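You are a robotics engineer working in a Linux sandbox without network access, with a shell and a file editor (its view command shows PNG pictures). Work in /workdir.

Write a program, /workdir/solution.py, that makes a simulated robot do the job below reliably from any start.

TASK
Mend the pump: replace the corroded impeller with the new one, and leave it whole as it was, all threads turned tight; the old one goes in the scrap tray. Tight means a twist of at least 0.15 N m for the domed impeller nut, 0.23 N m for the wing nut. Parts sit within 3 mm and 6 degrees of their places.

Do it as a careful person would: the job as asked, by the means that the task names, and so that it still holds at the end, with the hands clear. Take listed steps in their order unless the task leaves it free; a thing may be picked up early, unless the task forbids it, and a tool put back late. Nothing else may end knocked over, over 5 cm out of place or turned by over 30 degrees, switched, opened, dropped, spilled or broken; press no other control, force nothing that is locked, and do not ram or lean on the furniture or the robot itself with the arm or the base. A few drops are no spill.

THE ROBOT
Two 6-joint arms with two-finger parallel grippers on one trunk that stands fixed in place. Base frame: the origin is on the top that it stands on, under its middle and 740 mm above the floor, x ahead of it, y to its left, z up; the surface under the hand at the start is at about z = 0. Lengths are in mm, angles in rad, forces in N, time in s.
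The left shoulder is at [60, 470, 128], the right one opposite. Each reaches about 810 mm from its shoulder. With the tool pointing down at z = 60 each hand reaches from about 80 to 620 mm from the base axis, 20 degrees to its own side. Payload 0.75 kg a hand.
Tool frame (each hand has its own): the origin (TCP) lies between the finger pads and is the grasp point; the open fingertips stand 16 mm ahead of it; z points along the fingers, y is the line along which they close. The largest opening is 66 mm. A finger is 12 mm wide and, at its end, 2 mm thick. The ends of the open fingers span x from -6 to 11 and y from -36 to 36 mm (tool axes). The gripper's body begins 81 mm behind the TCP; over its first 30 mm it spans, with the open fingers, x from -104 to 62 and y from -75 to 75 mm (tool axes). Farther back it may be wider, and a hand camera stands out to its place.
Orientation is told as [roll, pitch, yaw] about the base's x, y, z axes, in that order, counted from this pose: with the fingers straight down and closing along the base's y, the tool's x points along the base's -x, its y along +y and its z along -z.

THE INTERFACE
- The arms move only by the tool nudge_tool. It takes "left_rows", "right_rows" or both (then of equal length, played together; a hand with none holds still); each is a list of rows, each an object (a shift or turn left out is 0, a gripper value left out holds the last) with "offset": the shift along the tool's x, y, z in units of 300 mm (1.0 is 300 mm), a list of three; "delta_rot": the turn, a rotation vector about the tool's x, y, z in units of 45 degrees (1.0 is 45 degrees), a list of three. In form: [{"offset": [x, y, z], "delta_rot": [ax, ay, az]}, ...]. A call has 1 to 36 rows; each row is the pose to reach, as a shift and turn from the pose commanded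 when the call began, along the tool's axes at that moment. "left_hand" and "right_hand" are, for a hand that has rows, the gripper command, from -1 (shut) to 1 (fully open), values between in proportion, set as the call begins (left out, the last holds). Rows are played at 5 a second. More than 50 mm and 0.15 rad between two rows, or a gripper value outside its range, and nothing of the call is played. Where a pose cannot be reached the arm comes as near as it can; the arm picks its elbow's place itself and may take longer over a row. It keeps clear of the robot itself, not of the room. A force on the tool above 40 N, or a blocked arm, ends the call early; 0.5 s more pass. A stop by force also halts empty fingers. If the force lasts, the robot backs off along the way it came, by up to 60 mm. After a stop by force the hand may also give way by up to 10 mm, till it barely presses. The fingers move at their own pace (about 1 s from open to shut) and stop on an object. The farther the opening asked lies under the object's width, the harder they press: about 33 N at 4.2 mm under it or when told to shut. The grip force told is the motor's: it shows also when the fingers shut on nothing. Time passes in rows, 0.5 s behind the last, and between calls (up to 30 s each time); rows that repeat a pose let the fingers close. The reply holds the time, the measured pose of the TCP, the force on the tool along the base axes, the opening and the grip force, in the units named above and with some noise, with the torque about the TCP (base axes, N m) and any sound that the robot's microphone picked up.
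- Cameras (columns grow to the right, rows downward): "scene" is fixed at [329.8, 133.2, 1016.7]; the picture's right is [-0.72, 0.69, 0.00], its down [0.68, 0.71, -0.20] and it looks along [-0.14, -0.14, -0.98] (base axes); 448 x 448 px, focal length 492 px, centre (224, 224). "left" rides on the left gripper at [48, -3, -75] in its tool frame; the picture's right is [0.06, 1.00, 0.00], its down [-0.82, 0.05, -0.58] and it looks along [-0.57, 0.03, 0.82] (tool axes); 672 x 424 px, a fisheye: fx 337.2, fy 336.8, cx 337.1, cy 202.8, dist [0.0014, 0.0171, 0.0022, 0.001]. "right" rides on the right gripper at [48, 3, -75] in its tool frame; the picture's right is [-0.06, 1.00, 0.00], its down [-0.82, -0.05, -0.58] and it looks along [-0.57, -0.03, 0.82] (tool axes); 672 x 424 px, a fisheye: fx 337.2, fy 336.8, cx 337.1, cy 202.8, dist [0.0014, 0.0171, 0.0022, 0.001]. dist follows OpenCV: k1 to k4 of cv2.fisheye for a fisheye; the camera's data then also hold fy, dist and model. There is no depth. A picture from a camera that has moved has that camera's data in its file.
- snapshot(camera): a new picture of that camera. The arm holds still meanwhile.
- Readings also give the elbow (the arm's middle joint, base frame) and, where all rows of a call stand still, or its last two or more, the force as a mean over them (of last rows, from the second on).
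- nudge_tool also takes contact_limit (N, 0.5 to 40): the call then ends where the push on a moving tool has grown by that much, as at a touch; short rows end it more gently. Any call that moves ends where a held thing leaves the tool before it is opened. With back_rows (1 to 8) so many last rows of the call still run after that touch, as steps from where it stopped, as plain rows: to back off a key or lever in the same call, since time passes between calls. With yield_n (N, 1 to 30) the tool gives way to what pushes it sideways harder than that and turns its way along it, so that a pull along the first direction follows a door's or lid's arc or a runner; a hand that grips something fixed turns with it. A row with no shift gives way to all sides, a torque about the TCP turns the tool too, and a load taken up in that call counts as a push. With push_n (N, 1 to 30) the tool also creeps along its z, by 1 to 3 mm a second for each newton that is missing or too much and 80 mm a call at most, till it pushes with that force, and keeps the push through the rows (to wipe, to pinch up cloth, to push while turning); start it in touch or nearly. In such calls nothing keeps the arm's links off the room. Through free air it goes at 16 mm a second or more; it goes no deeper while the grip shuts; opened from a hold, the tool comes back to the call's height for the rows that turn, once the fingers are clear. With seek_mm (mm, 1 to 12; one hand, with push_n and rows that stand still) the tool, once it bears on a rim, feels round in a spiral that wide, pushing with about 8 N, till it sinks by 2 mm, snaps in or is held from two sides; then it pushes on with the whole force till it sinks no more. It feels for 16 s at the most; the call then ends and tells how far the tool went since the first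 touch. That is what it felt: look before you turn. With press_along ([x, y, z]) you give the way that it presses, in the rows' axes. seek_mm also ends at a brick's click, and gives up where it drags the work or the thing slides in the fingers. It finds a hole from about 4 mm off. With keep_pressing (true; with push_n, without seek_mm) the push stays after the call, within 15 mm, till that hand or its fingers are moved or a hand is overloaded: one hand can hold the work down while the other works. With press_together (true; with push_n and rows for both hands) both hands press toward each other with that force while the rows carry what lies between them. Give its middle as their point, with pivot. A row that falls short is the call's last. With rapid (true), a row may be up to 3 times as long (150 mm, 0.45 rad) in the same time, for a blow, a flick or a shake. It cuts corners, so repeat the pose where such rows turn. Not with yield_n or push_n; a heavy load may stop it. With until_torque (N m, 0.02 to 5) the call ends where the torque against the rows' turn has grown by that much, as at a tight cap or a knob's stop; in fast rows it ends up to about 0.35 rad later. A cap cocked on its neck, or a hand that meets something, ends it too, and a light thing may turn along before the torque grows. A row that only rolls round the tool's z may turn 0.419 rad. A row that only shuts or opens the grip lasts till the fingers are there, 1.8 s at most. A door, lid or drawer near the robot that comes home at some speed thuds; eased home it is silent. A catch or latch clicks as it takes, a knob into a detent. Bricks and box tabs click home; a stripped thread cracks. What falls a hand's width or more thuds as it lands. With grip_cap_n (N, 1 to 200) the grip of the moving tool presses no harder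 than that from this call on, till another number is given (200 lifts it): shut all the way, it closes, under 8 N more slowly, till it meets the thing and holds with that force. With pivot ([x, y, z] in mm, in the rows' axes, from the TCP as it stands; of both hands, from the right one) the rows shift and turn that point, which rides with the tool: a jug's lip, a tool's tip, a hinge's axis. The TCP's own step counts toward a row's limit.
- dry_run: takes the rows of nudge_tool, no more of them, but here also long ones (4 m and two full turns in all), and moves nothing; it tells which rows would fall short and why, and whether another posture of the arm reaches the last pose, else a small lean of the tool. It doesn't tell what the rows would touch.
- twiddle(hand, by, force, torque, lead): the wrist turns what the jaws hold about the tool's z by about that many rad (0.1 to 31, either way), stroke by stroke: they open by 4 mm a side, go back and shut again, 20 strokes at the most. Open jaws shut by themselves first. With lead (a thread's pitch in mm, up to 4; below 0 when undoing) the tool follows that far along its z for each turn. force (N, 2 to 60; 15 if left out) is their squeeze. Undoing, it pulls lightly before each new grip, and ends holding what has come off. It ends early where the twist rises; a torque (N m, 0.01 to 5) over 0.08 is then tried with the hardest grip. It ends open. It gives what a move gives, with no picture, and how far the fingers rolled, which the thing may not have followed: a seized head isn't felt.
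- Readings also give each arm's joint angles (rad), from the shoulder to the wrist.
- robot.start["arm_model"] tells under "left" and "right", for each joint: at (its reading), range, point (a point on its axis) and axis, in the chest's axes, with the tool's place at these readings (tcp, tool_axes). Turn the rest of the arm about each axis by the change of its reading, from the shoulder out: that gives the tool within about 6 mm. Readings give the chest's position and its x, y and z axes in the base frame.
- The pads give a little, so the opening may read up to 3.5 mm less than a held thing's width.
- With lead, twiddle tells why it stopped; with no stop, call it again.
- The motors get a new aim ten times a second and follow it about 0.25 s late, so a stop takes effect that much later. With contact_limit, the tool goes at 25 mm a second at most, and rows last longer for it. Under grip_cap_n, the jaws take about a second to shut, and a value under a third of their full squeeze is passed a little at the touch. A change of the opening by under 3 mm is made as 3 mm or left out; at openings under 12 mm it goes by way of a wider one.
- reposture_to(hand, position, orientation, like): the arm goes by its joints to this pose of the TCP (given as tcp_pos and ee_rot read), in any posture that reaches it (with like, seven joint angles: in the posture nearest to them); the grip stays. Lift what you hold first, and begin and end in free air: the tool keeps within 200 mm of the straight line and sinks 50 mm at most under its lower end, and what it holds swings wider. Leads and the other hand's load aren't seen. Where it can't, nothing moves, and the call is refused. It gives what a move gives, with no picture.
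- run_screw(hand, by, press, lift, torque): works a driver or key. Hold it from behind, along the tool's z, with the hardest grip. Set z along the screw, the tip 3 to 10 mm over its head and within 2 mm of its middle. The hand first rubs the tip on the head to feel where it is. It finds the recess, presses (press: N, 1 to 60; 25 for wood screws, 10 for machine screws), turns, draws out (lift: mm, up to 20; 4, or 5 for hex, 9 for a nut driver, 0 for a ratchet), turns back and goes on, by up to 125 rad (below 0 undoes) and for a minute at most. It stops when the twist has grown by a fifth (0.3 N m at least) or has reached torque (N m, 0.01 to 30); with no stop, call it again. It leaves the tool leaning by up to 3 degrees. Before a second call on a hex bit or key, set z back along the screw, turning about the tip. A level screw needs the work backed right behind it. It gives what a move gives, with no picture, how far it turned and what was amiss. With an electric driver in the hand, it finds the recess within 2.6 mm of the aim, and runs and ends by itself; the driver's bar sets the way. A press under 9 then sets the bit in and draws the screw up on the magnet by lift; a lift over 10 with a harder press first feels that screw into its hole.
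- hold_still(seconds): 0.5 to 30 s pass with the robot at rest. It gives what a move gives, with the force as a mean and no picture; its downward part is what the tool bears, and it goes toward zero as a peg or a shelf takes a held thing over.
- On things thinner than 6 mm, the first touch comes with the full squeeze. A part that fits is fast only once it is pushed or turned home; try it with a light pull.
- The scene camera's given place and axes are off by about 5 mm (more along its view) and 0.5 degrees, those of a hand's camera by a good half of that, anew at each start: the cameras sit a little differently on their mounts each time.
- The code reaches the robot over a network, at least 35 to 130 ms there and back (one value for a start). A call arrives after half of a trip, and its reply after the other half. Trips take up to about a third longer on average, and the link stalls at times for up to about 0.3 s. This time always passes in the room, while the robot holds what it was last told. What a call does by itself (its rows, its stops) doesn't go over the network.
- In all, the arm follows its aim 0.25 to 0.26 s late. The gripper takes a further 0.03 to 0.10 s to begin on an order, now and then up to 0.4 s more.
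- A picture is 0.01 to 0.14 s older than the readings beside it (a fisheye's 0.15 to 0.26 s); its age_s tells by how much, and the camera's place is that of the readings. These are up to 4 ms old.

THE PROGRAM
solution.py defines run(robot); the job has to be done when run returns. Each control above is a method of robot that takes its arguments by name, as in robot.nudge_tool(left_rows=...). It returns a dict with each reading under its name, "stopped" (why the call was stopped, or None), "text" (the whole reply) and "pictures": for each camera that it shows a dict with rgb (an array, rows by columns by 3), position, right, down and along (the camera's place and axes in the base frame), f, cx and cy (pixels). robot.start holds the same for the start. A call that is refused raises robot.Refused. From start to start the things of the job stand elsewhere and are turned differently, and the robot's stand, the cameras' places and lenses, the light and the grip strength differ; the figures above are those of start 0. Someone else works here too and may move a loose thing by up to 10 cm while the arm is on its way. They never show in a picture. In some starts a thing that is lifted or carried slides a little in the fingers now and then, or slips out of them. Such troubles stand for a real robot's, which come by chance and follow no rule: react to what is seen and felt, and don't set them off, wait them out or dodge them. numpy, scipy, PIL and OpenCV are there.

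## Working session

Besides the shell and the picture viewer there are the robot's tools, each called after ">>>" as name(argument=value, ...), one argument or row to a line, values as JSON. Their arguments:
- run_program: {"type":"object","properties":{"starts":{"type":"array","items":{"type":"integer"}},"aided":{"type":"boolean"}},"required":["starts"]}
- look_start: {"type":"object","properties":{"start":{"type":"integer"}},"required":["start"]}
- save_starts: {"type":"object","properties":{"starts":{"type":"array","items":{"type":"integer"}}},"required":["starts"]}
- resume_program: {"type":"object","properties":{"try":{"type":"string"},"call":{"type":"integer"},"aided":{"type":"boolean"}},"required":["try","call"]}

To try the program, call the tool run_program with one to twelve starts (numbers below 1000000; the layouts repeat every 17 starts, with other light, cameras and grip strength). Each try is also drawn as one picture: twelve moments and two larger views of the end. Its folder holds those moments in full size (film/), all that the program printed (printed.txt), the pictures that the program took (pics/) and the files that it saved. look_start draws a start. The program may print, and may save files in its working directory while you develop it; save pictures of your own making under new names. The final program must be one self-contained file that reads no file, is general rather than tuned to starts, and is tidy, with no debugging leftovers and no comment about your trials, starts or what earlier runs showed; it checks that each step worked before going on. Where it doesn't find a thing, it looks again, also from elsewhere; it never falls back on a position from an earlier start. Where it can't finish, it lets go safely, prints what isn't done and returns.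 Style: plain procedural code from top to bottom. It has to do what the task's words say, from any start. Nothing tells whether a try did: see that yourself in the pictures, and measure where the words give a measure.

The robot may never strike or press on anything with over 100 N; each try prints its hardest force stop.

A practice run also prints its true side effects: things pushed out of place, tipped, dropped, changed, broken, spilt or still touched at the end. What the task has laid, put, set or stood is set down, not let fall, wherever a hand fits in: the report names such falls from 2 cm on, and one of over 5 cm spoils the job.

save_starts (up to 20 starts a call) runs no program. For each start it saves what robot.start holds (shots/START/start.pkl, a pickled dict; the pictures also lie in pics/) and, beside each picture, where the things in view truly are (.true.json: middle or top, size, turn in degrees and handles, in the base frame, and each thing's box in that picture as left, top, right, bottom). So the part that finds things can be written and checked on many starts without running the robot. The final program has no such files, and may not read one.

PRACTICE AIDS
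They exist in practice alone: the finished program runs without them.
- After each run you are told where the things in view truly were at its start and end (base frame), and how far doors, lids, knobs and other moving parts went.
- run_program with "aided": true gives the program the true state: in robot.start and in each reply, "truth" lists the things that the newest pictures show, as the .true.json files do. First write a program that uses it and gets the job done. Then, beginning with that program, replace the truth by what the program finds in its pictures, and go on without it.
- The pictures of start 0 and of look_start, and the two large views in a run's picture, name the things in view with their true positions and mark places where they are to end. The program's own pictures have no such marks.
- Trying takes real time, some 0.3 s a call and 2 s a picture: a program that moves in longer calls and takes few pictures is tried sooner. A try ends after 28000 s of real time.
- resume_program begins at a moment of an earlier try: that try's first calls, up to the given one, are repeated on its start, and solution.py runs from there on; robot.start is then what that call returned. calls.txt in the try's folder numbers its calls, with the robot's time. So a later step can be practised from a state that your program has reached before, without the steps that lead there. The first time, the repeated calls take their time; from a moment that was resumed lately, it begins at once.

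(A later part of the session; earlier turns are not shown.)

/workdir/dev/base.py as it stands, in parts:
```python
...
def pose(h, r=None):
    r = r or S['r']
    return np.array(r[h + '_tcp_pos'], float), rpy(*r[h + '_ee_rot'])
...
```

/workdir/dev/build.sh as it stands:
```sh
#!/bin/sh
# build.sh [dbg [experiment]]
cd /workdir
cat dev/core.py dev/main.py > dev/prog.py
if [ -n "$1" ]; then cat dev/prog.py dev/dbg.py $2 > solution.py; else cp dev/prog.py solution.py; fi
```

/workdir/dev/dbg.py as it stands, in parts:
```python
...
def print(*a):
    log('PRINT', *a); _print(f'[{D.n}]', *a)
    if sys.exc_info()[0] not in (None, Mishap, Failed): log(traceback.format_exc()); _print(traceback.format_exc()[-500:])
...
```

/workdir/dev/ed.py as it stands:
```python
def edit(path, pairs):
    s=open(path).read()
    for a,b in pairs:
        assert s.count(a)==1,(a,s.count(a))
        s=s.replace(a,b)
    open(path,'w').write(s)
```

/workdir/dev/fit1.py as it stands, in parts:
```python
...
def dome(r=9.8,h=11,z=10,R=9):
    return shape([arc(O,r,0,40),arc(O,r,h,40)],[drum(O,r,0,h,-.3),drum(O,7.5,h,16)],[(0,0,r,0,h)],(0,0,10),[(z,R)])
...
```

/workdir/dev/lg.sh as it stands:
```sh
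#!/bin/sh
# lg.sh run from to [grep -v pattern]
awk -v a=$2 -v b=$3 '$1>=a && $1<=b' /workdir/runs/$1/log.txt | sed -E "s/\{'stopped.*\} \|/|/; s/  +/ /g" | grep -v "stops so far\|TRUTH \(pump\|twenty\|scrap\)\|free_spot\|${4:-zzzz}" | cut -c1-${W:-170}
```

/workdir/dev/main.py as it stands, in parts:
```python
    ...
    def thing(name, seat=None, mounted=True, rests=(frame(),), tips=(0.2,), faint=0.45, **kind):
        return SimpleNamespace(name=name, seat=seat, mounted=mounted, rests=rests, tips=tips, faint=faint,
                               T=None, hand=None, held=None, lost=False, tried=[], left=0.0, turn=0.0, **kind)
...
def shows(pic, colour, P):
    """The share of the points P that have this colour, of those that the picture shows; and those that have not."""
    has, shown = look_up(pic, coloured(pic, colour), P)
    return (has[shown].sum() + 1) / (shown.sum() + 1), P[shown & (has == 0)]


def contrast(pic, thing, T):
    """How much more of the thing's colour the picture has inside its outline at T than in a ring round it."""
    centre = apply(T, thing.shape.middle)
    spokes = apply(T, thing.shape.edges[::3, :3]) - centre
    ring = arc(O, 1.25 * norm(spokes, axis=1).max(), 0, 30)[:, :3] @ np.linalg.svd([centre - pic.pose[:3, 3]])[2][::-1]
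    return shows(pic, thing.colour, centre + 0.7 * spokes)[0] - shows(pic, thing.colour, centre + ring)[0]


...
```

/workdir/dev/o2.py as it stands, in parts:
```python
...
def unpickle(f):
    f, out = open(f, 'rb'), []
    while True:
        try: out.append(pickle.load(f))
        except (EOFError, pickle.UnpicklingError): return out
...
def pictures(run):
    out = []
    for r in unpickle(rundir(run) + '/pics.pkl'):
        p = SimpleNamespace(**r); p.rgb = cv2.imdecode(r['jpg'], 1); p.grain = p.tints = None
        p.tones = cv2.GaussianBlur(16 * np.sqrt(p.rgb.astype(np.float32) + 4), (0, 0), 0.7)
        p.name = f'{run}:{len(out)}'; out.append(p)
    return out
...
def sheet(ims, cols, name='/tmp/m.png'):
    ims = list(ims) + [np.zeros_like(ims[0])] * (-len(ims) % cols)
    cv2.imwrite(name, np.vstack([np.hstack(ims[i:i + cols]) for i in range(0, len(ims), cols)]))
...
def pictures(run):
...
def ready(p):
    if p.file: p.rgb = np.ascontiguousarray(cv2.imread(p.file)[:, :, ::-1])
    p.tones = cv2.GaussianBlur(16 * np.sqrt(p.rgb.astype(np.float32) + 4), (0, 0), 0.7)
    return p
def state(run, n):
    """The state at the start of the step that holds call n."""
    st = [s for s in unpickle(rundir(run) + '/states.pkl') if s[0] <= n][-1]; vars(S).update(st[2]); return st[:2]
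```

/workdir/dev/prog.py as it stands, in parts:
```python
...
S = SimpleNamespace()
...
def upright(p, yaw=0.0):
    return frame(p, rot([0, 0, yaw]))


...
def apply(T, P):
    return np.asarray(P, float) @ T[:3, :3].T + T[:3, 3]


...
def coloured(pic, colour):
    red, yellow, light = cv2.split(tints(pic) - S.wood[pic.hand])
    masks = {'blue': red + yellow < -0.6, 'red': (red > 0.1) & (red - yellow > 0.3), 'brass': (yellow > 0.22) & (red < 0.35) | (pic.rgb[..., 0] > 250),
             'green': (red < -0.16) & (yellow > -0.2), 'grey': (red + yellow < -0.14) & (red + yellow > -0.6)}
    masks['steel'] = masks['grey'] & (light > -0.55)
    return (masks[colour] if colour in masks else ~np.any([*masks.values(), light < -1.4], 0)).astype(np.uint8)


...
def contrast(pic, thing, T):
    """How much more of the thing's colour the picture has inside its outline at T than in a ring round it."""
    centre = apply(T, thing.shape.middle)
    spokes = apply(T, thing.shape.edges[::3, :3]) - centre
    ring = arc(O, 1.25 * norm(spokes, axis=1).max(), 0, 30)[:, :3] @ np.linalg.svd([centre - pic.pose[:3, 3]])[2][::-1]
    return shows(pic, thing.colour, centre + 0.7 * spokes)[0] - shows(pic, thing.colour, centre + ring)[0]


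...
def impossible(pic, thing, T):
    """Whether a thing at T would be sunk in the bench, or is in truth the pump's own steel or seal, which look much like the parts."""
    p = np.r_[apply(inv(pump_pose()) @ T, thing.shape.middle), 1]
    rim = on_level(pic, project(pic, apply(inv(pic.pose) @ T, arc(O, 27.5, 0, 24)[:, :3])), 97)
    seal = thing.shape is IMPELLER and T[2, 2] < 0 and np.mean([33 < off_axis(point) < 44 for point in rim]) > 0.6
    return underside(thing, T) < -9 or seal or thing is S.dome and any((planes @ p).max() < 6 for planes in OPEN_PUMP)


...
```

```bash
cd /workdir/dev; W=200 ./lg.sh 102_start422 346 376 "TRUTH \(wing\|casing\|corroded\|new\)" | head -120
```

```text
 346 637.4 - travel left [310. 399.5 320. ] yaw -0.0 lean 0.0 => None | l [309.4 399.5 318.7] yaw 0.1 lean 0.2 q6 0.30 F [-1.5, 0.0, -1.7] T [-0.03, -0.01, -0.03] w 65.9 g 0.0
 347 642.8 - travel right [ 310. -399.5 320. ] yaw -0.0 lean 0.0 => None | r [ 306.4 -398.4 322.2] yaw 0.6 lean 1.7 q6 0.35 F [-2.4, -0.2, -2.5] T [-0.01, -0.02, 0.02] w 42.2 g 0.1
 348 642.8 ======== step 7 screw_on domed nut cpu 35
 348 642.8 - plan domed nut right None => [ns, 1.27] 
 348 642.8 > take domed nut right ns
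 349 650.0 - travel right [ 52.3 -229.6 70.7] yaw 149.8 lean 0.0 35 => None | r [ 55. -230. 67.9] yaw 149.9 lean 0.8 q6 -0.93 F [-0.8, 0.2, 0.9] T [-0.02, -0.01, -0.04] w 35.1 g 0.0
 350 650.0 fit WING_NUT pic350 score 0.00 n 0 [ 279.7 -298.9 0.3] yaw 179.1 lean 0.0 off [ 0. -0. 0. 0. 0. -0.]
 350 650.0 fit WING_NUT pic350 score 0.76 n 150 [ 11.3 -173. 0.1] yaw -150.4 lean 0.1 off [-0.1 0.4 -1.9 -0.1 0.1 2.7]
 350 650.0 fit IMPELLER pic350 score 0.00 n 0 [ 146.1 -304.7 5.9] yaw -60.4 lean 0.0 off [ 0. -0. -0. 0. -0. -0.]
 350 650.0 fit DOMED_NUT pic350 score 0.49 n 121 [ 51.9 -229.7 1. ] yaw -60.2 lean 0.3 off [-0. -0.5 0.2 0.1 0.3 0. ]
 350 650.0 fit DOMED_NUT pic350 score 0.48 n 121 [ 51.9 -229.8 1.1] yaw -0.0 lean 0.3 off [-0.4 -0.2 0.2 0.3 0.1 0. ]
 350 650.0 fit DOMED_NUT pic350 score 0.06 n 56 [ 25. -240.4 21.5] yaw 165.1 lean 90.0 off 
 350 650.0 fit DOMED_NUT pic350 score 0.28 n 131 [ 51.7 -229.5 26.3] yaw 180.0 lean 1.4 off [-0.5 0.1 -5.4 -0.8 1.1 -0. ]
 350 650.0 - see_loose pic350 domed nut => False 
 350 650.0 PRINT Mishap: the domed nut is not where it was.
 350 650.0 > back_off
 352 654.7 > hunt domed nut
 353 655.7 - travel left [310. 399.5 320. ] yaw -0.0 lean 0.0 => None | l [310.5 400.8 320.4] yaw 0.4 lean 0.3 q6 0.31 F [0.3, -0.3, 0.7] T [-0.02, -0.02, -0.03] w 65.9 g 0.1
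 354 662.1 - travel right [ 310. -399.5 320. ] yaw -0.0 lean 0.0 => None | r [ 308.2 -396.4 325.2] yaw 0.2 lean 0.4 q6 0.36 F [-1.7, -0.5, -1.8] T [-0.01, -0.02, 0.03] w 47.0 g 0.0
 355 662.1 - newcomers domed nut => [[ 528.2 -559.5 10. ]] 
 355 662.1 > inspect domed nut
 356 666.2 - travel right [ 528.2 -559.5 68. ] yaw -30.0 lean 0.0 35 => None | r [ 527.6 -564.7 68. ] yaw -30.3 lean 0.4 q6 0.40 F [-0.8, 0.3, 0.2] T [0.01, -0.01, 0.01] w 35.1 g 0.0
 357 666.2 fit WING_NUT pic357 score 0.00 n 0 [ 279.7 -298.9 0.3] yaw 179.1 lean 0.0 off [-0. -0. 0. -0. 0. 0.]
 357 666.2 fit WING_NUT pic357 score 0.00 n 0 [ 11.1 -172.7 1.9] yaw -153.1 lean 0.0 off [-0. 0. -0. 0. -0. 0.]
 357 666.2 fit IMPELLER pic357 score 0.00 n 0 [ 146.1 -304.7 5.9] yaw -60.4 lean 0.0 off [ 0. 0. -0. 0. -0. -0.]
 357 666.2 fit DOMED_NUT pic357 score 0.00 n 104 [ 541.2 -556.5 4.3] yaw -0.0 lean 0.0 off [13. 3. 4.3 0. 0. -0. ]
 357 666.2 fit DOMED_NUT pic357 score 0.02 n 98 [ 532.7 -583.9 8. ] yaw -0.0 lean 0.0 off [ 4.5 -24.4 8. -0. -0. -0. ]
 357 666.2 fit DOMED_NUT pic357 score 0.00 n 54 [ 550.8 -545.2 19.5] yaw 11.0 lean 90.0 off 
 357 666.2 fit DOMED_NUT pic357 score 0.03 n 119 [ 528.7 -581. 25.7] yaw 180.0 lean 0.0 off [ 0.5 21.4 -5.7 -0. 0. -0. ]
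 357 666.2 - see_loose pic357 domed nut => False 
 358 672.4 - travel right [ 30.5 -209. 225. ] yaw -43.2 lean 0.0 66 => None | r [ 30.6 -208.1 219.4] yaw -42.9 lean 1.0 q6 2.52 F [-0.3, -2.0, -0.9] T [-0.03, 0.0, 0.02] w 65.9 g 0.0
 359 672.4 fit WING_NUT pic359 score 0.57 n 197 [ 280.5 -297.8 -0.8] yaw 177.9 lean 0.3 off [-0.8 -1.2 -1. 0.3 0.2 -1.2]
 359 672.4 fit WING_NUT pic359 score 0.86 n 107 [ 12.6 -173.3 2.3] yaw -152.4 lean 0.7 off [-1.1 1.1 0.3 0.7 0. 0.7]
 359 672.4 fit IMPELLER pic359 score 0.55 n 343 [ 146.1 -302.7 3.7] yaw -62.1 lean 0.6 off [-1.8 1. -2.2 0.3 -0.5 -1.7]
 359 672.4 fit DOMED_NUT pic359 score 0.17 n 121 [ 58.7 -225. -0.1] yaw 0.0 lean 0.3 off [ 5.9 3.8 -0.1 0.2 -0.2 0. ]
 359 672.4 fit DOMED_NUT pic359 score 0.31 n 122 [ 57.6 -224.5 11.4] yaw -31.9 lean 89.6 off 
 359 672.4 fit DOMED_NUT pic359 score 0.25 n 122 [ 51.3 -225.4 19. ] yaw -180.0 lean 0.1 off [-1.5 -3.4 1. -0.1 0. -0. ]
 359 672.4 fit DOMED_NUT pic359 score 0.32 n 111 [140.4 -95.3 97.9] yaw -0.0 lean 0.1 off [-5.8 2.4 -2.1 0.1 0.1 -0. ]
 359 672.4 fit DOMED_NUT pic359 score 0.40 n 123 [ 144.4 -104.2 99.7] yaw -158.1 lean 89.7 off 
 359 672.4 fit DOMED_NUT pic359 score 0.27 n 142 [142.5 -85.2 121.2] yaw 180.0 lean 0.3 off [ -3.7 -12.6 -1.2 0.3 -0. 0. ]
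 359 672.4 fit DOMED_NUT pic359 score 0.36 n 110 [121.4 -47.7 115.2] yaw -0.0 lean 0.2 off [-3.8 7.8 3.2 0.2 -0.2 -0. ]
 359 672.4 fit DOMED_NUT pic359 score 0.47 n 110 [133.1 -45.4 124.8] yaw 0.2 lean 89.9 off 
 359 672.4 fit DOMED_NUT pic359 score 0.29 n 144 [134.4 -54.7 138.4] yaw -180.0 lean 0.4 off [ 9.2 -0.9 -6.4 0.3 0.2 0. ]
 359 672.4 fit DOMED_NUT pic359 score 0.28 n 110 [112.3 -55.6 127.3] yaw 0.0 lean 0.3 off [-2.3 9.3 1.3 0.2 0.3 0. ]
 359 672.4 fit DOMED_NUT pic359 score 0.44 n 109 [113.7 -60. 138.9] yaw 12.7 lean 89.8 off 
 359 672.4 fit DOMED_NUT pic359 score 0.33 n 143 [113.1 -69.5 145.3] yaw -180.0 lean 0.1 off [-1.6 4.7 0.7 -0. -0.1 -0. ]
 359 672.4 - find domed nut [pic359] [ 52.3 -229.6 10.9] 200 => True 
 359 672.4 > inspect domed nut
 360 676.9 - travel right [ 52.4 -233. 69.5] yaw -30.0 lean 0.0 35 => None | r [ 54. -236. 72.] yaw -30.8 lean 0.2 q6 2.21 F [0.5, -0.2, 1.2] T [-0.01, -0.02, 0.08] w 35.1 g 0.0
 361 676.9 fit WING_NUT pic361 score 0.56 n 187 [ 281.7 -297.7 -1.3] yaw -179.7 lean 0.1 off [-2. -1.2 -1.6 -0.1 0.1 1.1]
 361 676.9 fit WING_NUT pic361 score 0.00 n 0 [ 11.1 -172.7 1.9] yaw -153.1 lean 0.0 off [ 0. -0. 0. -0. -0. 0.]
 361 676.9 fit IMPELLER pic361 score 0.49 n 320 [ 144.7 -301.9 4.1] yaw -60.1 lean 0.3 off [-3.1 0.1 -1.9 -0.1 -0.3 0.3]
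 361 676.9 fit DOMED_NUT pic361 score 0.27 n 77 [ 59.7 -226.3 12.2] yaw -31.8 lean 89.9 off [ 2.7 0.7 0.4 -0.1 0. -0. ]
 361 676.9 fit DOMED_NUT pic361 score 0.56 n 120 [ 51.5 -229.1 1. ] yaw 0.0 lean 0.3 off [-0.9 3.8 -0.5 0.3 -0.1 0. ]
 361 676.9 fit DOMED_NUT pic361 score 0.30 n 124 [ 44.8 -236.2 10.6] yaw 134.1 lean 89.6 off 
 361 676.9 fit DOMED_NUT pic361 score 0.20 n 121 [ 49.5 -224.8 19. ] yaw 180.0 lean 0.1 off [-2.8 -8.2 2.5 -0.1 0.1 0. ]
 361 676.9 - see_loose pic361 domed nut => True 
 361 676.9 - plan domed nut right None => [ns, 1.21] 
 361 676.9 > take domed nut right ns
 362 684.6 - travel right [ 51.5 -229.2 70.8] yaw 150.0 lean 0.0 35 => None | r [ 51.8 -227.4 69.1] yaw 149.5 lean 0.5 q6 -0.91 F [0.9, -1.1, -0.6] T [-0.03, 0.05, -0.04] w 35.1 g 0.1
 363 684.6 fit WING_NUT pic363 score 0.00 n 0 [ 279.7 -298.9 0.3] yaw 179.1 lean 0.0 off [-0. -0. -0. -0. -0. -0.]
 363 684.6 fit WING_NUT pic363 score 0.75 n 150 [ 11.3 -172.6 -0.7] yaw -151.5 lean 0.1 off [-0.2 -0. -2.6 0. 0.1 1.6]
 363 684.6 fit IMPELLER pic363 score 0.00 n 0 [ 146.1 -304.7 5.9] yaw -60.4 lean 0.0 off [-0. 0. 0. 0. -0. -0.]
 363 684.6 fit DOMED_NUT pic363 score 0.45 n 121 [ 52.4 -229.5 1.3] yaw 0.0 lean 0.7 off [ 0.9 -0.4 0.2 0.6 -0.1 -0. ]
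 363 684.6 fit DOMED_NUT pic363 score 0.46 n 121 [ 52.4 -229.5 1.3] yaw 0.0 lean 0.6 off [ 0.9 -0.4 0.2 0.6 -0.1 -0. ]
 363 684.6 fit DOMED_NUT pic363 score 0.05 n 61 [ 24.9 -238. 21.2] yaw 165.5 lean 90.0 off 
 363 684.6 fit DOMED_NUT pic363 score 0.15 n 128 [ 49.3 -229.2 21.7] yaw -180.0 lean 0.3 off [-2.2 0.1 -0.6 -0.2 -0.1 0. ]
 363 684.6 - see_loose pic363 domed nut => False 
 363 684.6 PRINT Mishap: the domed nut is not where it was.
 363 684.6 > back_off
 365 689.3 > hunt domed nut
 366 690.3 - travel left [310. 399.5 320. ] yaw -0.0 lean 0.0 => None | l [310.7 399.4 320.2] yaw 0.1 lean 0.1 q6 0.30 F [0.4, -0.1, -0.3] T [0.07, 0.05, 0.01] w 65.9 g 0.0
 367 696.7 - travel right [ 310. -399.5 320. ] yaw -0.0 lean 0.0 => None | r [ 308.4 -396.4 322.4] yaw 1.0 lean 0.9 q6 0.34 F [-1.7, 0.3, -1.4] T [-0.01, -0.02, 0.03] w 47.0 g 0.1
 368 696.7 - newcomers domed nut => [[ 541.6 -474.2 10. ], [ 494.4 -462.6 10. ]] 
 368 696.7 > inspect domed nut
 369 700.5 - travel right [ 494.4 -462.6 68. ] yaw 30.0 lean 0.0 35 => None | r [ 498. -462.6 70.5] yaw 30.1 lean 0.1 q6 -0.43 F [-0.4, 0.8, -0.1] T [0.01, 0.03, -0.05] w 35.1 g 0.0
 370 700.5 fit WING_NUT pic370 score 0.00 n 0 [ 279.7 -298.9 0.3] yaw 179.1 lean 0.0 off [-0. -0. -0. 0. -0. 0.]
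 370 700.5 fit WING_NUT pic370 score 0.00 n 0 [ 11.1 -172.7 1.9] yaw -153.1 lean 0.0 off [ 0. 0. 0. 0. -0. -0.]
 370 700.5 fit IMPELLER pic370 score 0.00 n 0 [ 146.1 -304.7 5.9] yaw -60.4 lean 0.0 off [-0. -0. 0. 0. -0. 0.]
 370 700.5 fit DOMED_NUT pic370 score 0.02 n 121 [ 500.1 -457.3 2.8] yaw 0.0 lean 0.0 off [5.8 5.3 2.8 0. 0. 0. ]
 370 700.5 fit DOMED_NUT pic370 score 0.00 n 89 [ 504.9 -442.9 8.5] yaw -0.0 lean 0.0 off [10.5 19.7 8.5 0. 0. 0. ]
 370 700.5 fit DOMED_NUT pic370 score -0.01 n 82 [ 511. -447.5 19.8] yaw -123.2 lean 90.0 off 
 370 700.5 fit DOMED_NUT pic370 score 0.02 n 121 [ 504.7 -444.8 28.1] yaw -180.0 lean 0.0 off [ 10.4 -17.8 -8.1 0. 0. 0. ]
 370 700.5 - see_loose pic370 domed nut => False 
 370 700.5 > inspect domed nut
 371 704.1 - travel right [ 527.7 -498.3 60.9] yaw 60.0 lean 28.6 35 => None | r [ 526.2 -499.1 56.8] yaw 59.4 lean 28.3 q6 -1.52 F [0.9, 0.2, 1.0] T [-0.02, -0.01, -0.01] w 35.1 g 0.0
 372 704.1 fit WING_NUT pic372 score 0.00 n 0 [ 279.7 -298.9 0.3] yaw 179.1 lean 0.0 off [ 0. -0. -0. 0. 0. 0.]
 372 704.1 fit WING_NUT pic372 score 0.00 n 0 [ 11.1 -172.7 1.9] yaw -153.1 lean 0.0 off [ 0. -0. 0. 0. 0. -0.]
 372 704.1 fit IMPELLER pic372 score 0.00 n 0 [ 146.1 -304.7 5.9] yaw -60.4 lean 0.0 off [-0. 0. 0. -0. 0. 0.]
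 372 704.1 fit DOMED_NUT pic372 score 0.01 n 109 [ 537.7 -474.4 -2.7] yaw -0.0 lean 0.0 off [-3.9 -0.2 -2.7 0. -0. -0. ]
 372 704.1 fit DOMED_NUT pic372 score 0.03 n 88 [ 535.5 -456. 18.1] yaw 0.0 lean 0.1 off [-6.1 18.3 18.1 -0.1 -0. 0. ]
 372 704.1 fit DOMED_NUT pic372 score 0.03 n 52 [ 568. -478.1 29.9] yaw 47.0 lean 90.0 off 
 372 704.1 fit DOMED_NUT pic372 score 0.05 n 125 [ 560.5 -471.8 38.3] yaw -180.0 lean 0.0 off [ 18.8 -2.5 -18.3 0. 0. -0. ]
 372 704.1 - see_loose pic372 domed nut => False 
 373 712.1 - travel right [ 71.9 -207.2 225. ] yaw -133.0 lean 0.0 66 => None | r [ 71.7 -209.1 221.2] yaw -132.7 lean 0.7 q6 -2.35 F [1.3, -1.8, -0.4] T [0.06, -0.01, 0.0] w 65.9 g 0.1
 374 712.1 fit WING_NUT pic374 score 0.00 n 0 [ 279.7 -298.9 0.3] yaw 179.1 lean 0.0 off [-0. -0. 0. 0. 0. -0.]
 374 712.1 fit WING_NUT pic374 score 0.72 n 202 [ 12.9 -173.7 1.4] yaw -154.8 lean 0.3 off [-1.2 1.6 -0.5 0.2 0.2 -1.7]
 374 712.1 fit IMPELLER pic374 score 0.64 n 349 [ 146.4 -302.8 4.8] yaw -59.5 lean 0.7 off [-1.6 1.2 -1.1 0.1 -0.7 0.9]
 374 712.1 fit DOMED_NUT pic374 score 0.35 n 122 [ 52.8 -230.3 -0.1] yaw -0.0 lean 0.3 off [ 1.4 -1.2 -0.1 -0. -0.3 -0. ]
 374 712.1 fit DOMED_NUT pic374 score 0.30 n 128 [ 52.7 -223. 11.2] yaw 12.6 lean 89.4 off 
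 374 712.1 fit DOMED_NUT pic374 score 0.39 n 110 [ 55.4 -226.2 19.1] yaw -180.0 lean 0.2 off [ 4. -2.9 0.9 -0. -0.2 -0. ]
 374 712.1 - find domed nut [pic374] [ 51.5 -229.2 11. ] 200 => True 
 374 712.1 > inspect domed nut
 375 717.9 - travel right [ 52.8 -230.3 67.9] yaw 150.0 lean 0.0 35 => None | r [ 54.3 -228.9 68.4] yaw 150.0 lean 0.2 q6 -0.95 F [-0.3, -0.2, 0.7] T [-0.02, -0.03, -0.03] w 35.1 g 0.0
 376 717.9 fit WING_NUT pic376 score 0.00 n 0 [ 279.7 -298.9 0.3] yaw 179.1 lean 0.0 off [-0. 0. 0. -0. -0. -0.]
 376 717.9 fit WING_NUT pic376 score 0.72 n 151 [ 11.5 -172.9 -0. ] yaw -150.8 lean 0.2 off [-0.3 0.4 -2. -0.2 -0.1 2.3]
 376 717.9 fit IMPELLER pic376 score 0.00 n 0 [ 146.1 -304.7 5.9] yaw -60.4 lean 0.0 off [ 0. -0. 0. -0. -0. -0.]
 376 717.9 fit DOMED_NUT pic376 score 0.52 n 121 [ 52. -229.4 0.5] yaw 0.0 lean 0.4 off [-0.8 0.8 0.6 0.4 -0.1 0. ]
 376 717.9 fit DOMED_NUT pic376 score 0.52 n 121 [ 52. -229.4 0.5] yaw 0.0 lean 0.4 off [-0.8 0.8 0.6 0.4 -0.1 0. ]
 376 717.9 fit DOMED_NUT pic376 score 0.05 n 74 [ 27.3 -238.6 19.9] yaw 165.1 lean 90.0 off 
 376 717.9 fit DOMED_NUT pic376 score 0.21 n 121 [ 57.3 -235.1 18.6] yaw -180.0 lean 0.1 off [ 4.6 4.8 1.2 -0.1 -0. -0. ]
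 376 717.9 - see_loose pic376 domed nut => True 
 376 717.9 - plan domed nut right None => [ns, 1.36] 
 376 717.9 > take domed nut right ns
```

```bash
cd /workdir/dev; cat vf.py | head -50; cat off.py | head -60; python vf.py 102_start422 0 350 361 363 376 2>&1 | tail -3
```

```text
"""vf.py run half n...: the fits of these pictures"""
from o2 import *
run, half = sys.argv[1], float(sys.argv[2]); pics = pictures(run); fits = unpickle(rundir(run) + '/fits.pkl'); ims = []
size = 320
for n in map(int, sys.argv[3:]):
    p = ready(pics[n])
    for k, name, T, edges, score in [f for f in fits if f[0] == n]:
        c = apply(T, edges[:, :3].mean(0)); uv = project(p, c)[0]; s = size / (2 * (half if name not in ('pump', 'TRAY', 'CASING') else 85) * p.f[0] / norm(c))
        A = np.array([[s, 0, size / 2 - s * uv[0]], [0, s, size / 2 - s * uv[1]]])
        im = cv2.warpAffine(np.ascontiguousarray(p.rgb[:, :, ::-1]), A, (size, size), flags=cv2.INTER_CUBIC)
        for u, v in project(p, apply(T, edges[:, :3])) @ A[:, :2].T + A[:, 2]: cv2.circle(im, (int(round(u)), int(round(v))), 1, (0, 255, 0), -1)
        cv2.putText(im, f'{n} {name} {score:.2f} {len(edges)}', (2, 14), 0, .5, (255, 255, 255)); ims.append(im)
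sheet(ims, 5)
"""Offline helpers: load logged pictures, draw models, fit model parameters."""
import sys, pickle, glob, types
sys.path.insert(0, '/workdir/dev')
import core
from core import *
np.set_printoptions(precision=2, suppress=True, linewidth=170)
def load(run):
    d = glob.glob(f'/workdir/runs/{run}*')[0]
    S.arms, S.chest = pickle.load(open(d + '/arms.pkl', 'rb'))
    f, out = open(d + '/pics.pkl', 'rb'), []
    while True:
        try: r = pickle.load(f)
        except EOFError: break
        p = SimpleNamespace(**r); p.rgb = cv2.imdecode(r['jpg'], 1); p.grain = None
        p.tones = cv2.GaussianBlur(16 * np.sqrt(p.rgb.astype(np.float32) + 4), (0, 0), 0.7)
        p.name = f'{run}:{len(out)}'; out.append(p)
    return out
def crop(pic, T, thing=None, half=22, size=300, mid=(0, 0, 0), gain=1):
    c = apply(T, mid); uv = project(pic, c)[0]; k = size / (2 * half * pic.f[0] / norm(c))
    A = np.array([[k, 0, size / 2 - k * uv[0]], [0, k, size / 2 - k * uv[1]]])
    im = cv2.warpAffine(np.ascontiguousarray(np.clip(pic.rgb[:, :, ::-1] * float(gain), 0, 255).astype(np.uint8)), A, (size, size), flags=cv2.INTER_CUBIC)
    if thing is not None:
        M = in_view(pic, T, thing)
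        if len(M):
            for u, v in project(pic, apply(T, M[:, :3])) @ A[:, :2].T + A[:, 2]: cv2.circle(im, (int(round(u)), int(round(v))), 0, (0, 255, 0), -1)
    cv2.putText(im, pic.name, (2, 12), 0, .4, (255, 255, 255)); return im
def sheet(ims, cols, name='/tmp/m.png'):
    ims = list(ims) + [np.zeros_like(ims[0])] * (-len(ims) % cols)
    cv2.imwrite(name, np.vstack([np.hstack(ims[i:i + cols]) for i in range(0, len(ims), cols)]))
def bundle(build, params, views, free=None, sigmas=(3, 2, 1.5, 1, 1)):
    """views: [pic, T (camera axes), spread6]; returns params, refined views, scores"""
    names = list(free or params); params = dict(params); T0 = [v[1] for v in views]; Ts = list(T0)
    for sigma in sigmas:
        th = build(**params); n = len(names); A = np.zeros((n + 6 * len(views),) * 2); b = np.zeros(len(A)); sc = []
        rows = []
        for i, (pic, _, spread) in enumerate(views):
            T = Ts[i]; allM = outline(inv(T)[:3, 3], th); M = in_view(pic, T, th)
            idx = [int(np.argmin(np.abs(allM - m).sum(1))) for m in M]
            uv, nn, _ = drawn(pic, T, M); off, w = nearest_edges(pic, uv, nn, sigma)
            J = np.zeros((len(M), len(A)))
            for k, nm in enumerate(names):
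                M2 = outline(inv(T)[:3, 3], build(**{**params, nm: params[nm] + 1e-3}))[idx]
                J[:, k] = ((project(pic, apply(T, M2[:, :3])) - uv) * nn).sum(1) / 1e-3
            for k, e in enumerate(np.diag([1e-2] * 3 + [1e-4] * 3)):
                J[:, n + 6 * i + k] = ((project(pic, apply(T @ twist(e, th.middle), M[:, :3])) - uv) * nn).sum(1) / e.sum()
            rows.append((J, off, w))
        prior = np.r_[np.full(n, 1.0), np.concatenate([1 / np.square(v[2]) for v in views])]
        x0 = np.r_[np.zeros(n), np.concatenate([untwist(inv(a) @ t, th.middle) for a, t in zip(T0, Ts)])]
        J, off, w0 = (np.concatenate([r[k] for r in rows]) for k in range(3)); x = np.zeros(len(A))
        for _ in range(6):
            w = .5 * w0 / (1 + ((off - J @ x) / (.5 * sigma)) ** 2) / sigma ** 2
            x = np.linalg.solve(J.T @ (J * w[:, None]) + np.diag(prior), J.T @ (w * off) - prior * x0)
        for k, nm in enumerate(names): params[nm] += x[k]
        Ts = [T @ twist(x[n + 6 * i:][:6], th.middle) for i, T in enumerate(Ts)]
        sc = [np.mean(np.sqrt(w) * np.exp(-.5 * ((o - j @ x) / .7) ** 2)) for j, o, w in rows]
    print({k: round(float(v), 2) for k, v in params.items()}); print('scores', np.array(sc))
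    return params, Ts
def unpickle(f):
    f, out = open(f, 'rb'), []
    while True:
    for u, v in project(p, apply(T, edges[:, :3])) @ A[:, :2].T + A[:, 2]: cv2.circle(im, (int(round(u)), int(round(v))), 1, (0, 255, 0), -1)
                                                                                               ~~~~~^^^
ValueError: cannot convert float NaN to integer
```

```bash
cd /workdir/dev; cat o2.py; cat dbg.py
```

```text
"""Offline helpers on the whole program."""
import sys, pickle, glob, time
sys.path.insert(0, '/workdir/dev')
import prog
from prog import *
np.set_printoptions(precision=2, suppress=True, linewidth=170)
def unpickle(f):
    f, out = open(f, 'rb'), []
    while True:
        try: out.append(pickle.load(f))
        except (EOFError, pickle.UnpicklingError): return out
def rundir(run): return sorted(glob.glob(f'/workdir/runs/{run}'))[0]
def pictures(run):
    out = []
    for r in unpickle(rundir(run) + '/pics.pkl'):
        p = SimpleNamespace(**r); p.rgb = cv2.imdecode(r['jpg'], 1); p.grain = p.tints = None
        p.tones = cv2.GaussianBlur(16 * np.sqrt(p.rgb.astype(np.float32) + 4), (0, 0), 0.7)
        p.name = f'{run}:{len(out)}'; out.append(p)
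    return out
def old_survey(k):
    run = f'023_start{k}' if k < 12 else f'024_start{k}'
    st = unpickle(rundir(run) + '/states.pkl')[-1][1]; vars(S).update(st); S.dice = np.random.default_rng(0)
    for o in (0, 14): S.P[o + 3, o + 3] = S.P[o + 4, o + 4] = 0.05 ** 2; S.P[o + 5, o + 5] = 0.06 ** 2
    truth = {t['name']: t for n, name, a, r in unpickle(rundir(run) + '/replies.pkl') for t in r.get('truth', [])}
    return pictures(run), truth
def crop(pic, T, thing=None, half=22, size=300, mid=(0, 0, 0), gain=1, text=''):
    c = apply(T, mid); uv = project(pic, c)[0]; k = size / (2 * half * pic.f[0] / norm(c))
    A = np.array([[k, 0, size / 2 - k * uv[0]], [0, k, size / 2 - k * uv[1]]])
    im = cv2.warpAffine(np.ascontiguousarray(np.clip(pic.rgb[:, :, ::-1] * float(gain), 0, 255).astype(np.uint8)), A, (size, size), flags=cv2.INTER_CUBIC)
    if thing is not None:
        M = in_view(pic, T, thing)
        if len(M):
            for u, v in project(pic, apply(T, M[:, :3])) @ A[:, :2].T + A[:, 2]: cv2.circle(im, (int(round(u)), int(round(v))), 0, (0, 255, 0), -1)
    cv2.putText(im, pic.name + ' ' + text, (2, 12), 0, .4, (255, 255, 255)); return im
def sheet(ims, cols, name='/tmp/m.png'):
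    ims = list(ims) + [np.zeros_like(ims[0])] * (-len(ims) % cols)
    cv2.imwrite(name, np.vstack([np.hstack(ims[i:i + cols]) for i in range(0, len(ims), cols)]))
def draw_map(marks=(), text=''):
    im = np.full((350, 420, 3), 255, np.uint8); px = lambda p: (int(210 - p[1] * .4), int(230 - p[0] * .4))
    for p in obstacles(): cv2.circle(im, px(p), 1, (int(200 - min(p[2], 200)), 160, int(min(p[2], 255))), -1)
    for p, r in marks: cv2.circle(im, px(p), int(r * .4), (255, 0, 0), 1)
    cv2.putText(im, text, (2, 12), 0, .5, (0, 0, 0)); return im
def pictures(run):
    out = {}
    files = sorted((f for f in glob.glob(rundir(run) + '/pics/*.png') if '/000_' not in f), key=lambda f: int(f.split('/')[-1].split('_')[0]))
    records = unpickle(rundir(run) + '/pics.pkl'); files = files[-len(records):]
    for r in records:
        p = SimpleNamespace(**r); p.grain = p.tints = None
        p.file = None if 'jpg' in r else files[len(out)]
        p.name = f'{run}:{getattr(p, "n", len(out))}'; out[getattr(p, 'n', len(out))] = p
        if 'jpg' in r: p.rgb = cv2.imdecode(r['jpg'], 1); ready(p)
    return out if p.file else list(out.values())
def ready(p):
    if p.file: p.rgb = np.ascontiguousarray(cv2.imread(p.file)[:, :, ::-1])
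    p.tones = cv2.GaussianBlur(16 * np.sqrt(p.rgb.astype(np.float32) + 4), (0, 0), 0.7)
    return p
def state(run, n):
    """The state at the start of the step that holds call n."""
    st = [s for s in unpickle(rundir(run) + '/states.pkl') if s[0] <= n][-1]; vars(S).update(st[2]); return st[:2]


# ---------------------------------------------------------------- debugging (never in the final program)
import pickle, sys, time, traceback
np.set_printoptions(precision=1, suppress=True, linewidth=190)
RESUME = None
D = SimpleNamespace(n=0, truth={}, step=-1, depth=0, pics=0, verbose=0, last=None)
_print = print
_log = open('log.txt', 'a', buffering=1)
def log(*a): _print(f"{D.n:4d} {S.now['t']:6.1f} " + '  ' * D.depth, *a, file=_log)
def print(*a):
    log('PRINT', *a); _print(f'[{D.n}]', *a)
    if sys.exc_info()[0] not in (None, Mishap, Failed): log(traceback.format_exc()); _print(traceback.format_exc()[-500:])
def pose_text(T): return f'{T[:3, 3]} yaw {np.degrees(heading(T)):.1f} lean {np.degrees(np.arccos(min(abs(T[2, 2]), 1))):.1f}'
def text_of(a):
    if isinstance(a, SimpleNamespace): return getattr(a, 'name', None) or (f'pic{getattr(a, "n", "")}' if hasattr(a, 'rgb') else 'ns')
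    if isinstance(a, np.ndarray): return pose_text(a) if a.shape == (4, 4) else str(a)
    if isinstance(a, (list, tuple, set)): return '[' + ', '.join(map(text_of, a)) + ']' if len(a) < 4 else f'[{len(a)}]'
    if isinstance(a, float): return f'{a:.2f}'
    if isinstance(a, dict): return ''
    return getattr(a, '__name__', None) or str(a)
def show(h):
    r = S.now
    return f"{h[0]} {pose_text(tool(h))} q6 {S.arms[h].q[5]:.2f} F {r[h+'_wrist_force']} T {r[h+'_torque']} w {r[h+'_width']} g {r[h+'_gripper_force']}"
def note_truth(reply):
    for t in reply.get('truth', []):
        if 'centre' not in t: continue
        v = (*t['centre'], t['yaw'], t.get('tilt'))
        known = D.truth.setdefault(t['name'], [])
        if v not in known[-3:]:
            known.append(v); log('      TRUTH', t['name'], v)
class Counted:
    def __init__(self, robot): self.robot, self.start, self.Refused = robot, robot.start, robot.Refused
    def __getattr__(self, name):
        def f(**a):
            r = getattr(self.robot, name)(**a); D.n += 1
            pickle.dump((D.n, name, a, {k: v for k, v in r.items() if k not in ('pictures', 'text')}), open('replies.pkl', 'ab'))
            note_truth(r)
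            more = [l for l in r['text'].split('\n') if not l.startswith(('t:', 'left', 'right', 'chest', 'stops so far'))] if name != 'snapshot' else []
            if r.get('stopped') or more: log('      !!', r.get('stopped'), more)
            return r
        return f
_wake, _list_things, _persist, _snapshot, _search, _run = wake, list_things, persist, snapshot, search, run
def wake(robot):
    if RESUME: robot.start['pictures'] = pickle.load(open('/workdir/dev/startpics.pkl', 'rb'))
    _wake(Counted(robot)); note_truth(robot.start)
def list_things():
    _list_things()
    if RESUME:
        f = open(f'/workdir/runs/{RESUME[0]}/states.pkl', 'rb')
        while True:
            n, step, st = pickle.load(f)
            if n == RESUME[1]: break
        fresh = [vars(t) for t in S.things]
        st.setdefault('scenes', [None]); st.setdefault('dice', S.dice); vars(S).update(st); [vars(a).setdefault('grip', 0) for a in S.arms.values()]; D.n, D.skip = n, RESUME[2] if len(RESUME) > 2 else step
        for t, f in zip(S.things, fresh):
            vars(t).update({k: v for k, v in f.items() if k not in ('T', 'hand', 'held', 'lost', 'left', 'mounted', 'turn', 'tried') or k not in vars(t)})
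def persist(step, *a):
    if step is overview: return S.scenes[-1] if RESUME and D.step < D.skip else _persist(step)
    D.step += 1
    if RESUME and D.step < D.skip: return
    if RESUME and D.step == D.skip and S.scenes[0] is None:
        import glob
        first = overview_plain(); first.rgb = cv2.imread(sorted(glob.glob(f'/workdir/runs/{RESUME[0]}/pics/0*_scene.png'))[1])[:, :, ::-1]
        first.tones = cv2.GaussianBlur(16 * np.sqrt(first.rgb.astype(np.float32) + 4), (0, 0), 0.7)
        keep = [(t.mounted, t.left) for t in S.things]; S.casing.mounted = True
        fit = fit_near(first, pump_shape(), [pump_pose()], 26, [12, 12, 8, 0.005, 0.005, 0.01]); first.pose = pump_pose() @ inv(fit.T)
        for t, k in zip(S.things, keep): t.mounted, t.left = k
        S.scenes = [first]; S.scenes.append(overview())
    if RESUME and D.step == D.skip and 'prepare' in globals(): prepare()
    if D.step >= globals().get('LAST', 99): raise SystemExit
    pickle.dump((D.n, D.step, {k: v for k, v in vars(S).items() if k not in ('robot', 'now')}), open('states.pkl', 'ab'))
    log(f'======== step {D.step}', step.__name__, *map(text_of, a), f'cpu {time.process_time():.0f}')
    return _persist(step, *a)
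def overview_plain(): return snapshot('scene')
def snapshot(camera):
    pic = _snapshot(camera); pic.n = D.n
    pickle.dump({k: v for k, v in vars(pic).items() if k not in ('tones', 'grain', 'rgb', 'tints')} | dict(x=S.x.copy(), t=S.now['t']), open('pics.pkl', 'ab'))
    return pic
def search(pic, guesses, thing, reach, spread, tries=4):
    fit = _search(pic, guesses, thing, reach, spread, tries); D.last = fit
    name = next((k for k, v in globals().items() if v is thing), 'pump')
    log(f'  fit {name} pic{getattr(pic, "n", "")} score {fit.score:.2f} n {fit.count} {pose_text(pic.pose @ fit.T)} off {untwist(inv(guesses[0]) @ fit.T, thing.middle) * [1, 1, 1, 57, 57, 57] if len(guesses) == 1 else ""}')
    if fit.count: pickle.dump((getattr(pic, 'n', 0), name, fit.T, fit.edges, fit.score), open('fits.pkl', 'ab'))
    return fit
def traced(name, enter=True, after=None):
    inner = globals()[name]
    def outer(*a, **k):
        if enter: log('>', name, *map(text_of, a)); D.depth += 1
        try: r = inner(*a, **k)
        finally: D.depth -= enter
        if after: log('<' if enter else '-', name, *([] if enter else map(text_of, a)), '=>', text_of(r), after(*a))
        return r
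    outer.__name__ = name
    globals()[name] = outer
for _n in ('hunt', 'inspect', 'take', 'set_down', 'put_aside', 'unscrew', 'run_down', 'tighten_dome', 'back_off', 'release', 'hover', 'drag_out'): traced(_n)
for _n in ('newcomers', 'plan', 'plan_drag', 'free_spot', 'target_now', 'sweep', 'back_on_pump', 'see_loose', 'find', 'keyed_side'): traced(_n, False, lambda *a: '')
for _n in ('travel', 'press', 'comes_away'): traced(_n, False, lambda h, *a: '| ' + show(h))
traced('trim', False, lambda h, goal, w, p=(0, 0, 15): f'| miss {gap(tool(h) @ frame(p), goal @ frame(p)) * [1, 1, 1, 57, 57, 57]}')
traced('shut_on', False, lambda h, *a: show(h))
traced('stroke', False, lambda p, *a: f'left {p.left / PI:.2f}pi ' + show(S.main))
traced('line_up', True, lambda p, *a: pose_text(inv(seat(p)) @ where(p)))
def run(robot):
    try: _run(robot)
    except SystemExit: pass
    except Exception:
        log(traceback.format_exc()); _print(traceback.format_exc()[-600:])
    pickle.dump((D.n, 99, {k: v for k, v in vars(S).items() if k not in ('robot', 'now')}), open('states.pkl', 'ab'))
    _print(f"end t {S.now['t']} calls {D.n} cpu {time.process_time():.0f}")
```

```bash
cd /workdir/dev; cat > s90.py <<'E'
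from o2 import *
run='102_start422'; pics=pictures(run); state(run,350)
ims=[]
for n in (350,361,363,376):
    p=ready(pics[n]); T=upright([52,-229.5,1])
    c=contrast(p,S.dome,T); print(n,'contrast',c, 'imposs', impossible(p,S.dome,T))
    a=cv2.resize(p.rgb[:,:,::-1],None,fx=.6,fy=.6); m=cv2.resize(coloured(p,'steel')*255,None,fx=.6,fy=.6)
    ims+= [a, np.dstack([m]*3)]
sheet(ims,4)
E
python s90.py
```

```text
350 contrast 0.19581211092246745 imposs False
361 contrast 0.5817770232031693 imposs False
363 contrast 0.17826825127334464 imposs False
376 contrast 0.17826825127334464 imposs False
```

View /tmp/m.png

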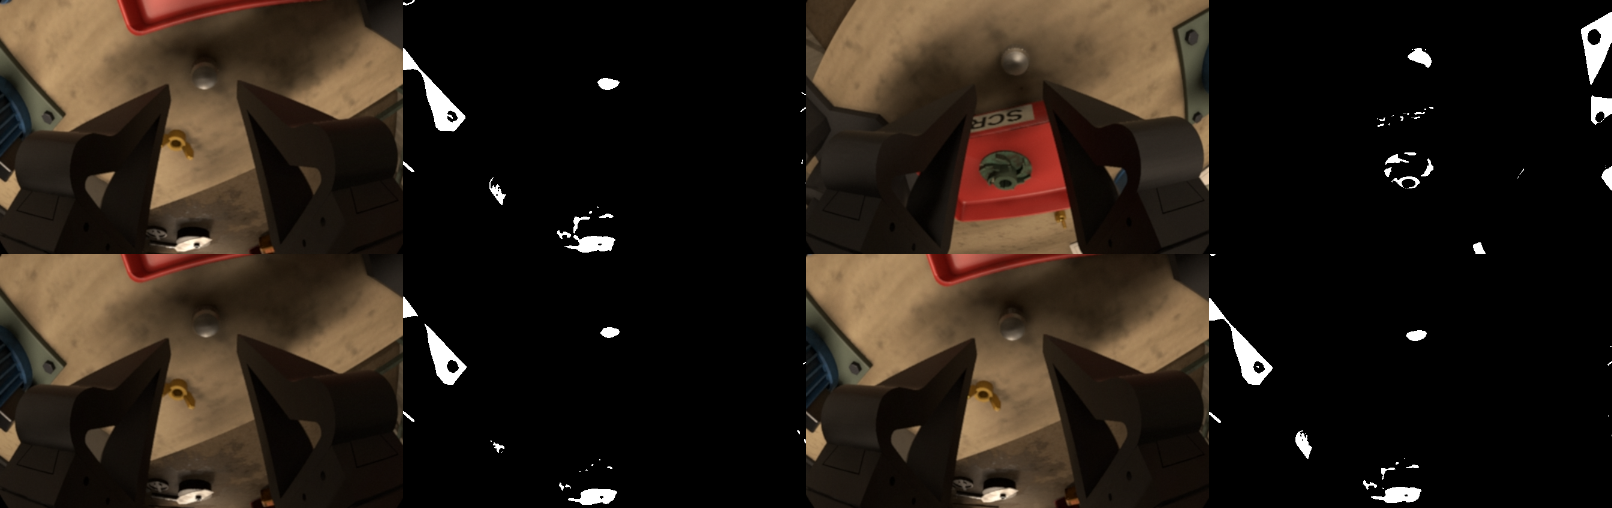

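```bash
cd /workdir/dev; cat > s91.py <<'E'
from o2 import *
import re, os
rows=[]
for d in sorted(glob.glob('/workdir/runs/09[5-9]_*')+glob.glob('/workdir/runs/10[12]_*')):
    run=os.path.basename(d)
    try:
        pics=pictures(run); fits=unpickle(d+'/fits.pkl'); reps=unpickle(d+'/replies.pkl')
    except Exception as e: continue
    tr=[(n,np.array(t['centre'],float)) for n,_,_,r in reps for t in r.get('truth',[]) if t['name'].startswith('domed')]
    if not tr or not isinstance(pics,dict): continue
    byn={}
    for n,name,T,edges,score in fits:
        if name=='DOMED_NUT' and score>0.3 and n in pics and pics[n].hand: byn.setdefault(n,[]).append((T,score))
    for n,fs in byn.items():
        try: state(run,n)
        except Exception: continue
        p=pics[n]
        near=[c for m,c in tr if m<=n+1]
        if not near: continue
        c=near[-1]
        poses=[(p.pose@T,s) for T,s in fs]
        if c[2]>25: continue
        ready(p)
        for T,s in poses:
            m=apply(T,[0,0,10]); true=norm(m-c)<6
            if true and T[2,2]<0.9: continue
            if not true and norm(m-c)<20: continue
            S.dome.colour='steel'; a=contrast(p,S.dome,T); S.dome.colour='grey'; b=contrast(p,S.dome,T)
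            rows.append((run,n,true,s,a,b,impossible(p,S.dome,T),*m))
        p.rgb=p.tones=p.tints=None
pickle.dump(rows,open('/tmp/rows.pkl','wb'))
A=np.array([r[2:] for r in rows],float)
t=A[A[:,0]==1]; f=A[(A[:,0]==0)&(A[:,4]==0)]
print(len(t),len(f))
for nm,X in (('true',t),('false',f)):
    print(nm,'score',np.percentile(X[:,1],[0,1,5,50,95,100]),'steel',np.percentile(X[:,2],[0,1,5,50,95,100]),'grey',np.percentile(X[:,3],[0,1,5,50,95,100]))
    for lab,c in (('steel',X[:,2]),('grey',X[:,3]),('max',X[:,2:4].max(1))):
        s=X[:,1]+np.minimum(.3*(c-.6),.08); print('  ',lab,'pass .38',(s>.38).sum(),'pass .30',(s>.30).sum(),'of',len(X))
for r in rows:
    if r[2] and r[3]+min(.3*(r[4]-.6),.08)<.40: print(r[0],r[1],np.round(r[3:],2))
E
time python s91.py 2>&1 | tail -60
```

```text
231 156
true score [0.33 0.35 0.43 0.6  0.71 0.92] steel [-0.03  0.03  0.18  0.7   0.96  0.97] grey [-0.03  0.2   0.38  0.88  0.97  0.97]
   steel pass .38 220 pass .30 231 of 231
   grey pass .38 225 pass .30 231 of 231
   max pass .38 225 pass .30 231 of 231
false score [0.31 0.32 0.37 0.66 0.77 0.83] steel [-0.35 -0.29 -0.09  0.27  0.64  0.9 ] grey [-0.47 -0.38 -0.28  0.69  0.89  0.94]
   steel pass .38 127 pass .30 138 of 156
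   grey pass .38 130 pass .30 134 of 156
   max pass .38 130 pass .30 138 of 156
098_start373 266 [   0.4     0.49    0.49    0.     26.88 -234.99    9.54]
098_start373 277 [   0.35    0.46    0.48    0.     32.48 -226.36    4.87]
098_start373 277 [   0.35    0.46    0.48    0.     32.48 -226.36    4.87]
098_start373 280 [   0.39    0.63    0.76    0.     34.07 -226.69    8.94]
098_start373 297 [   0.33    0.56    0.6     0.    222.16 -188.14    8.25]
101_start405 341 [   0.5     0.08    0.6     0.     51.18 -220.58   11.43]
102_start422 314 [   0.56   -0.03    0.03    0.     53.16 -229.87   10.79]
102_start422 350 [   0.49    0.2     0.3     0.     51.9  -229.77   11.03]
102_start422 350 [   0.48    0.2     0.3     0.     51.92 -229.8    11.07]
102_start422 363 [   0.45    0.18    0.3     0.     52.38 -229.56   11.28]
102_start422 363 [   0.46    0.18    0.3     0.     52.39 -229.57   11.29]
102_start422 376 [   0.52    0.18    0.28    0.     51.97 -229.49   10.49]
102_start422 376 [   0.52    0.18    0.28    0.     51.96 -229.48   10.46]
102_start423 395 [  0.48   0.17   0.63   0.   188.76 267.74  10.45]
real	1m19.202s
user	0m59.318s
sys	0m18.337s
```

```bash
cd /workdir/dev; python - <<'E'
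from ed import edit
edit('main.py', [("""    return shows(pic, thing.colour, centre + 0.7 * spokes)[0] - shows(pic, thing.colour, centre + ring)[0]
""", """    colour = 'grey' if thing is S.dome else thing.colour
    return shows(pic, colour, centre + 0.7 * spokes)[0] - shows(pic, colour, centre + ring)[0]
""")])
E
./build.sh dbg; python -c "import ast;ast.parse(open('/workdir/solution.py').read())"
```

```text
(no output)
```

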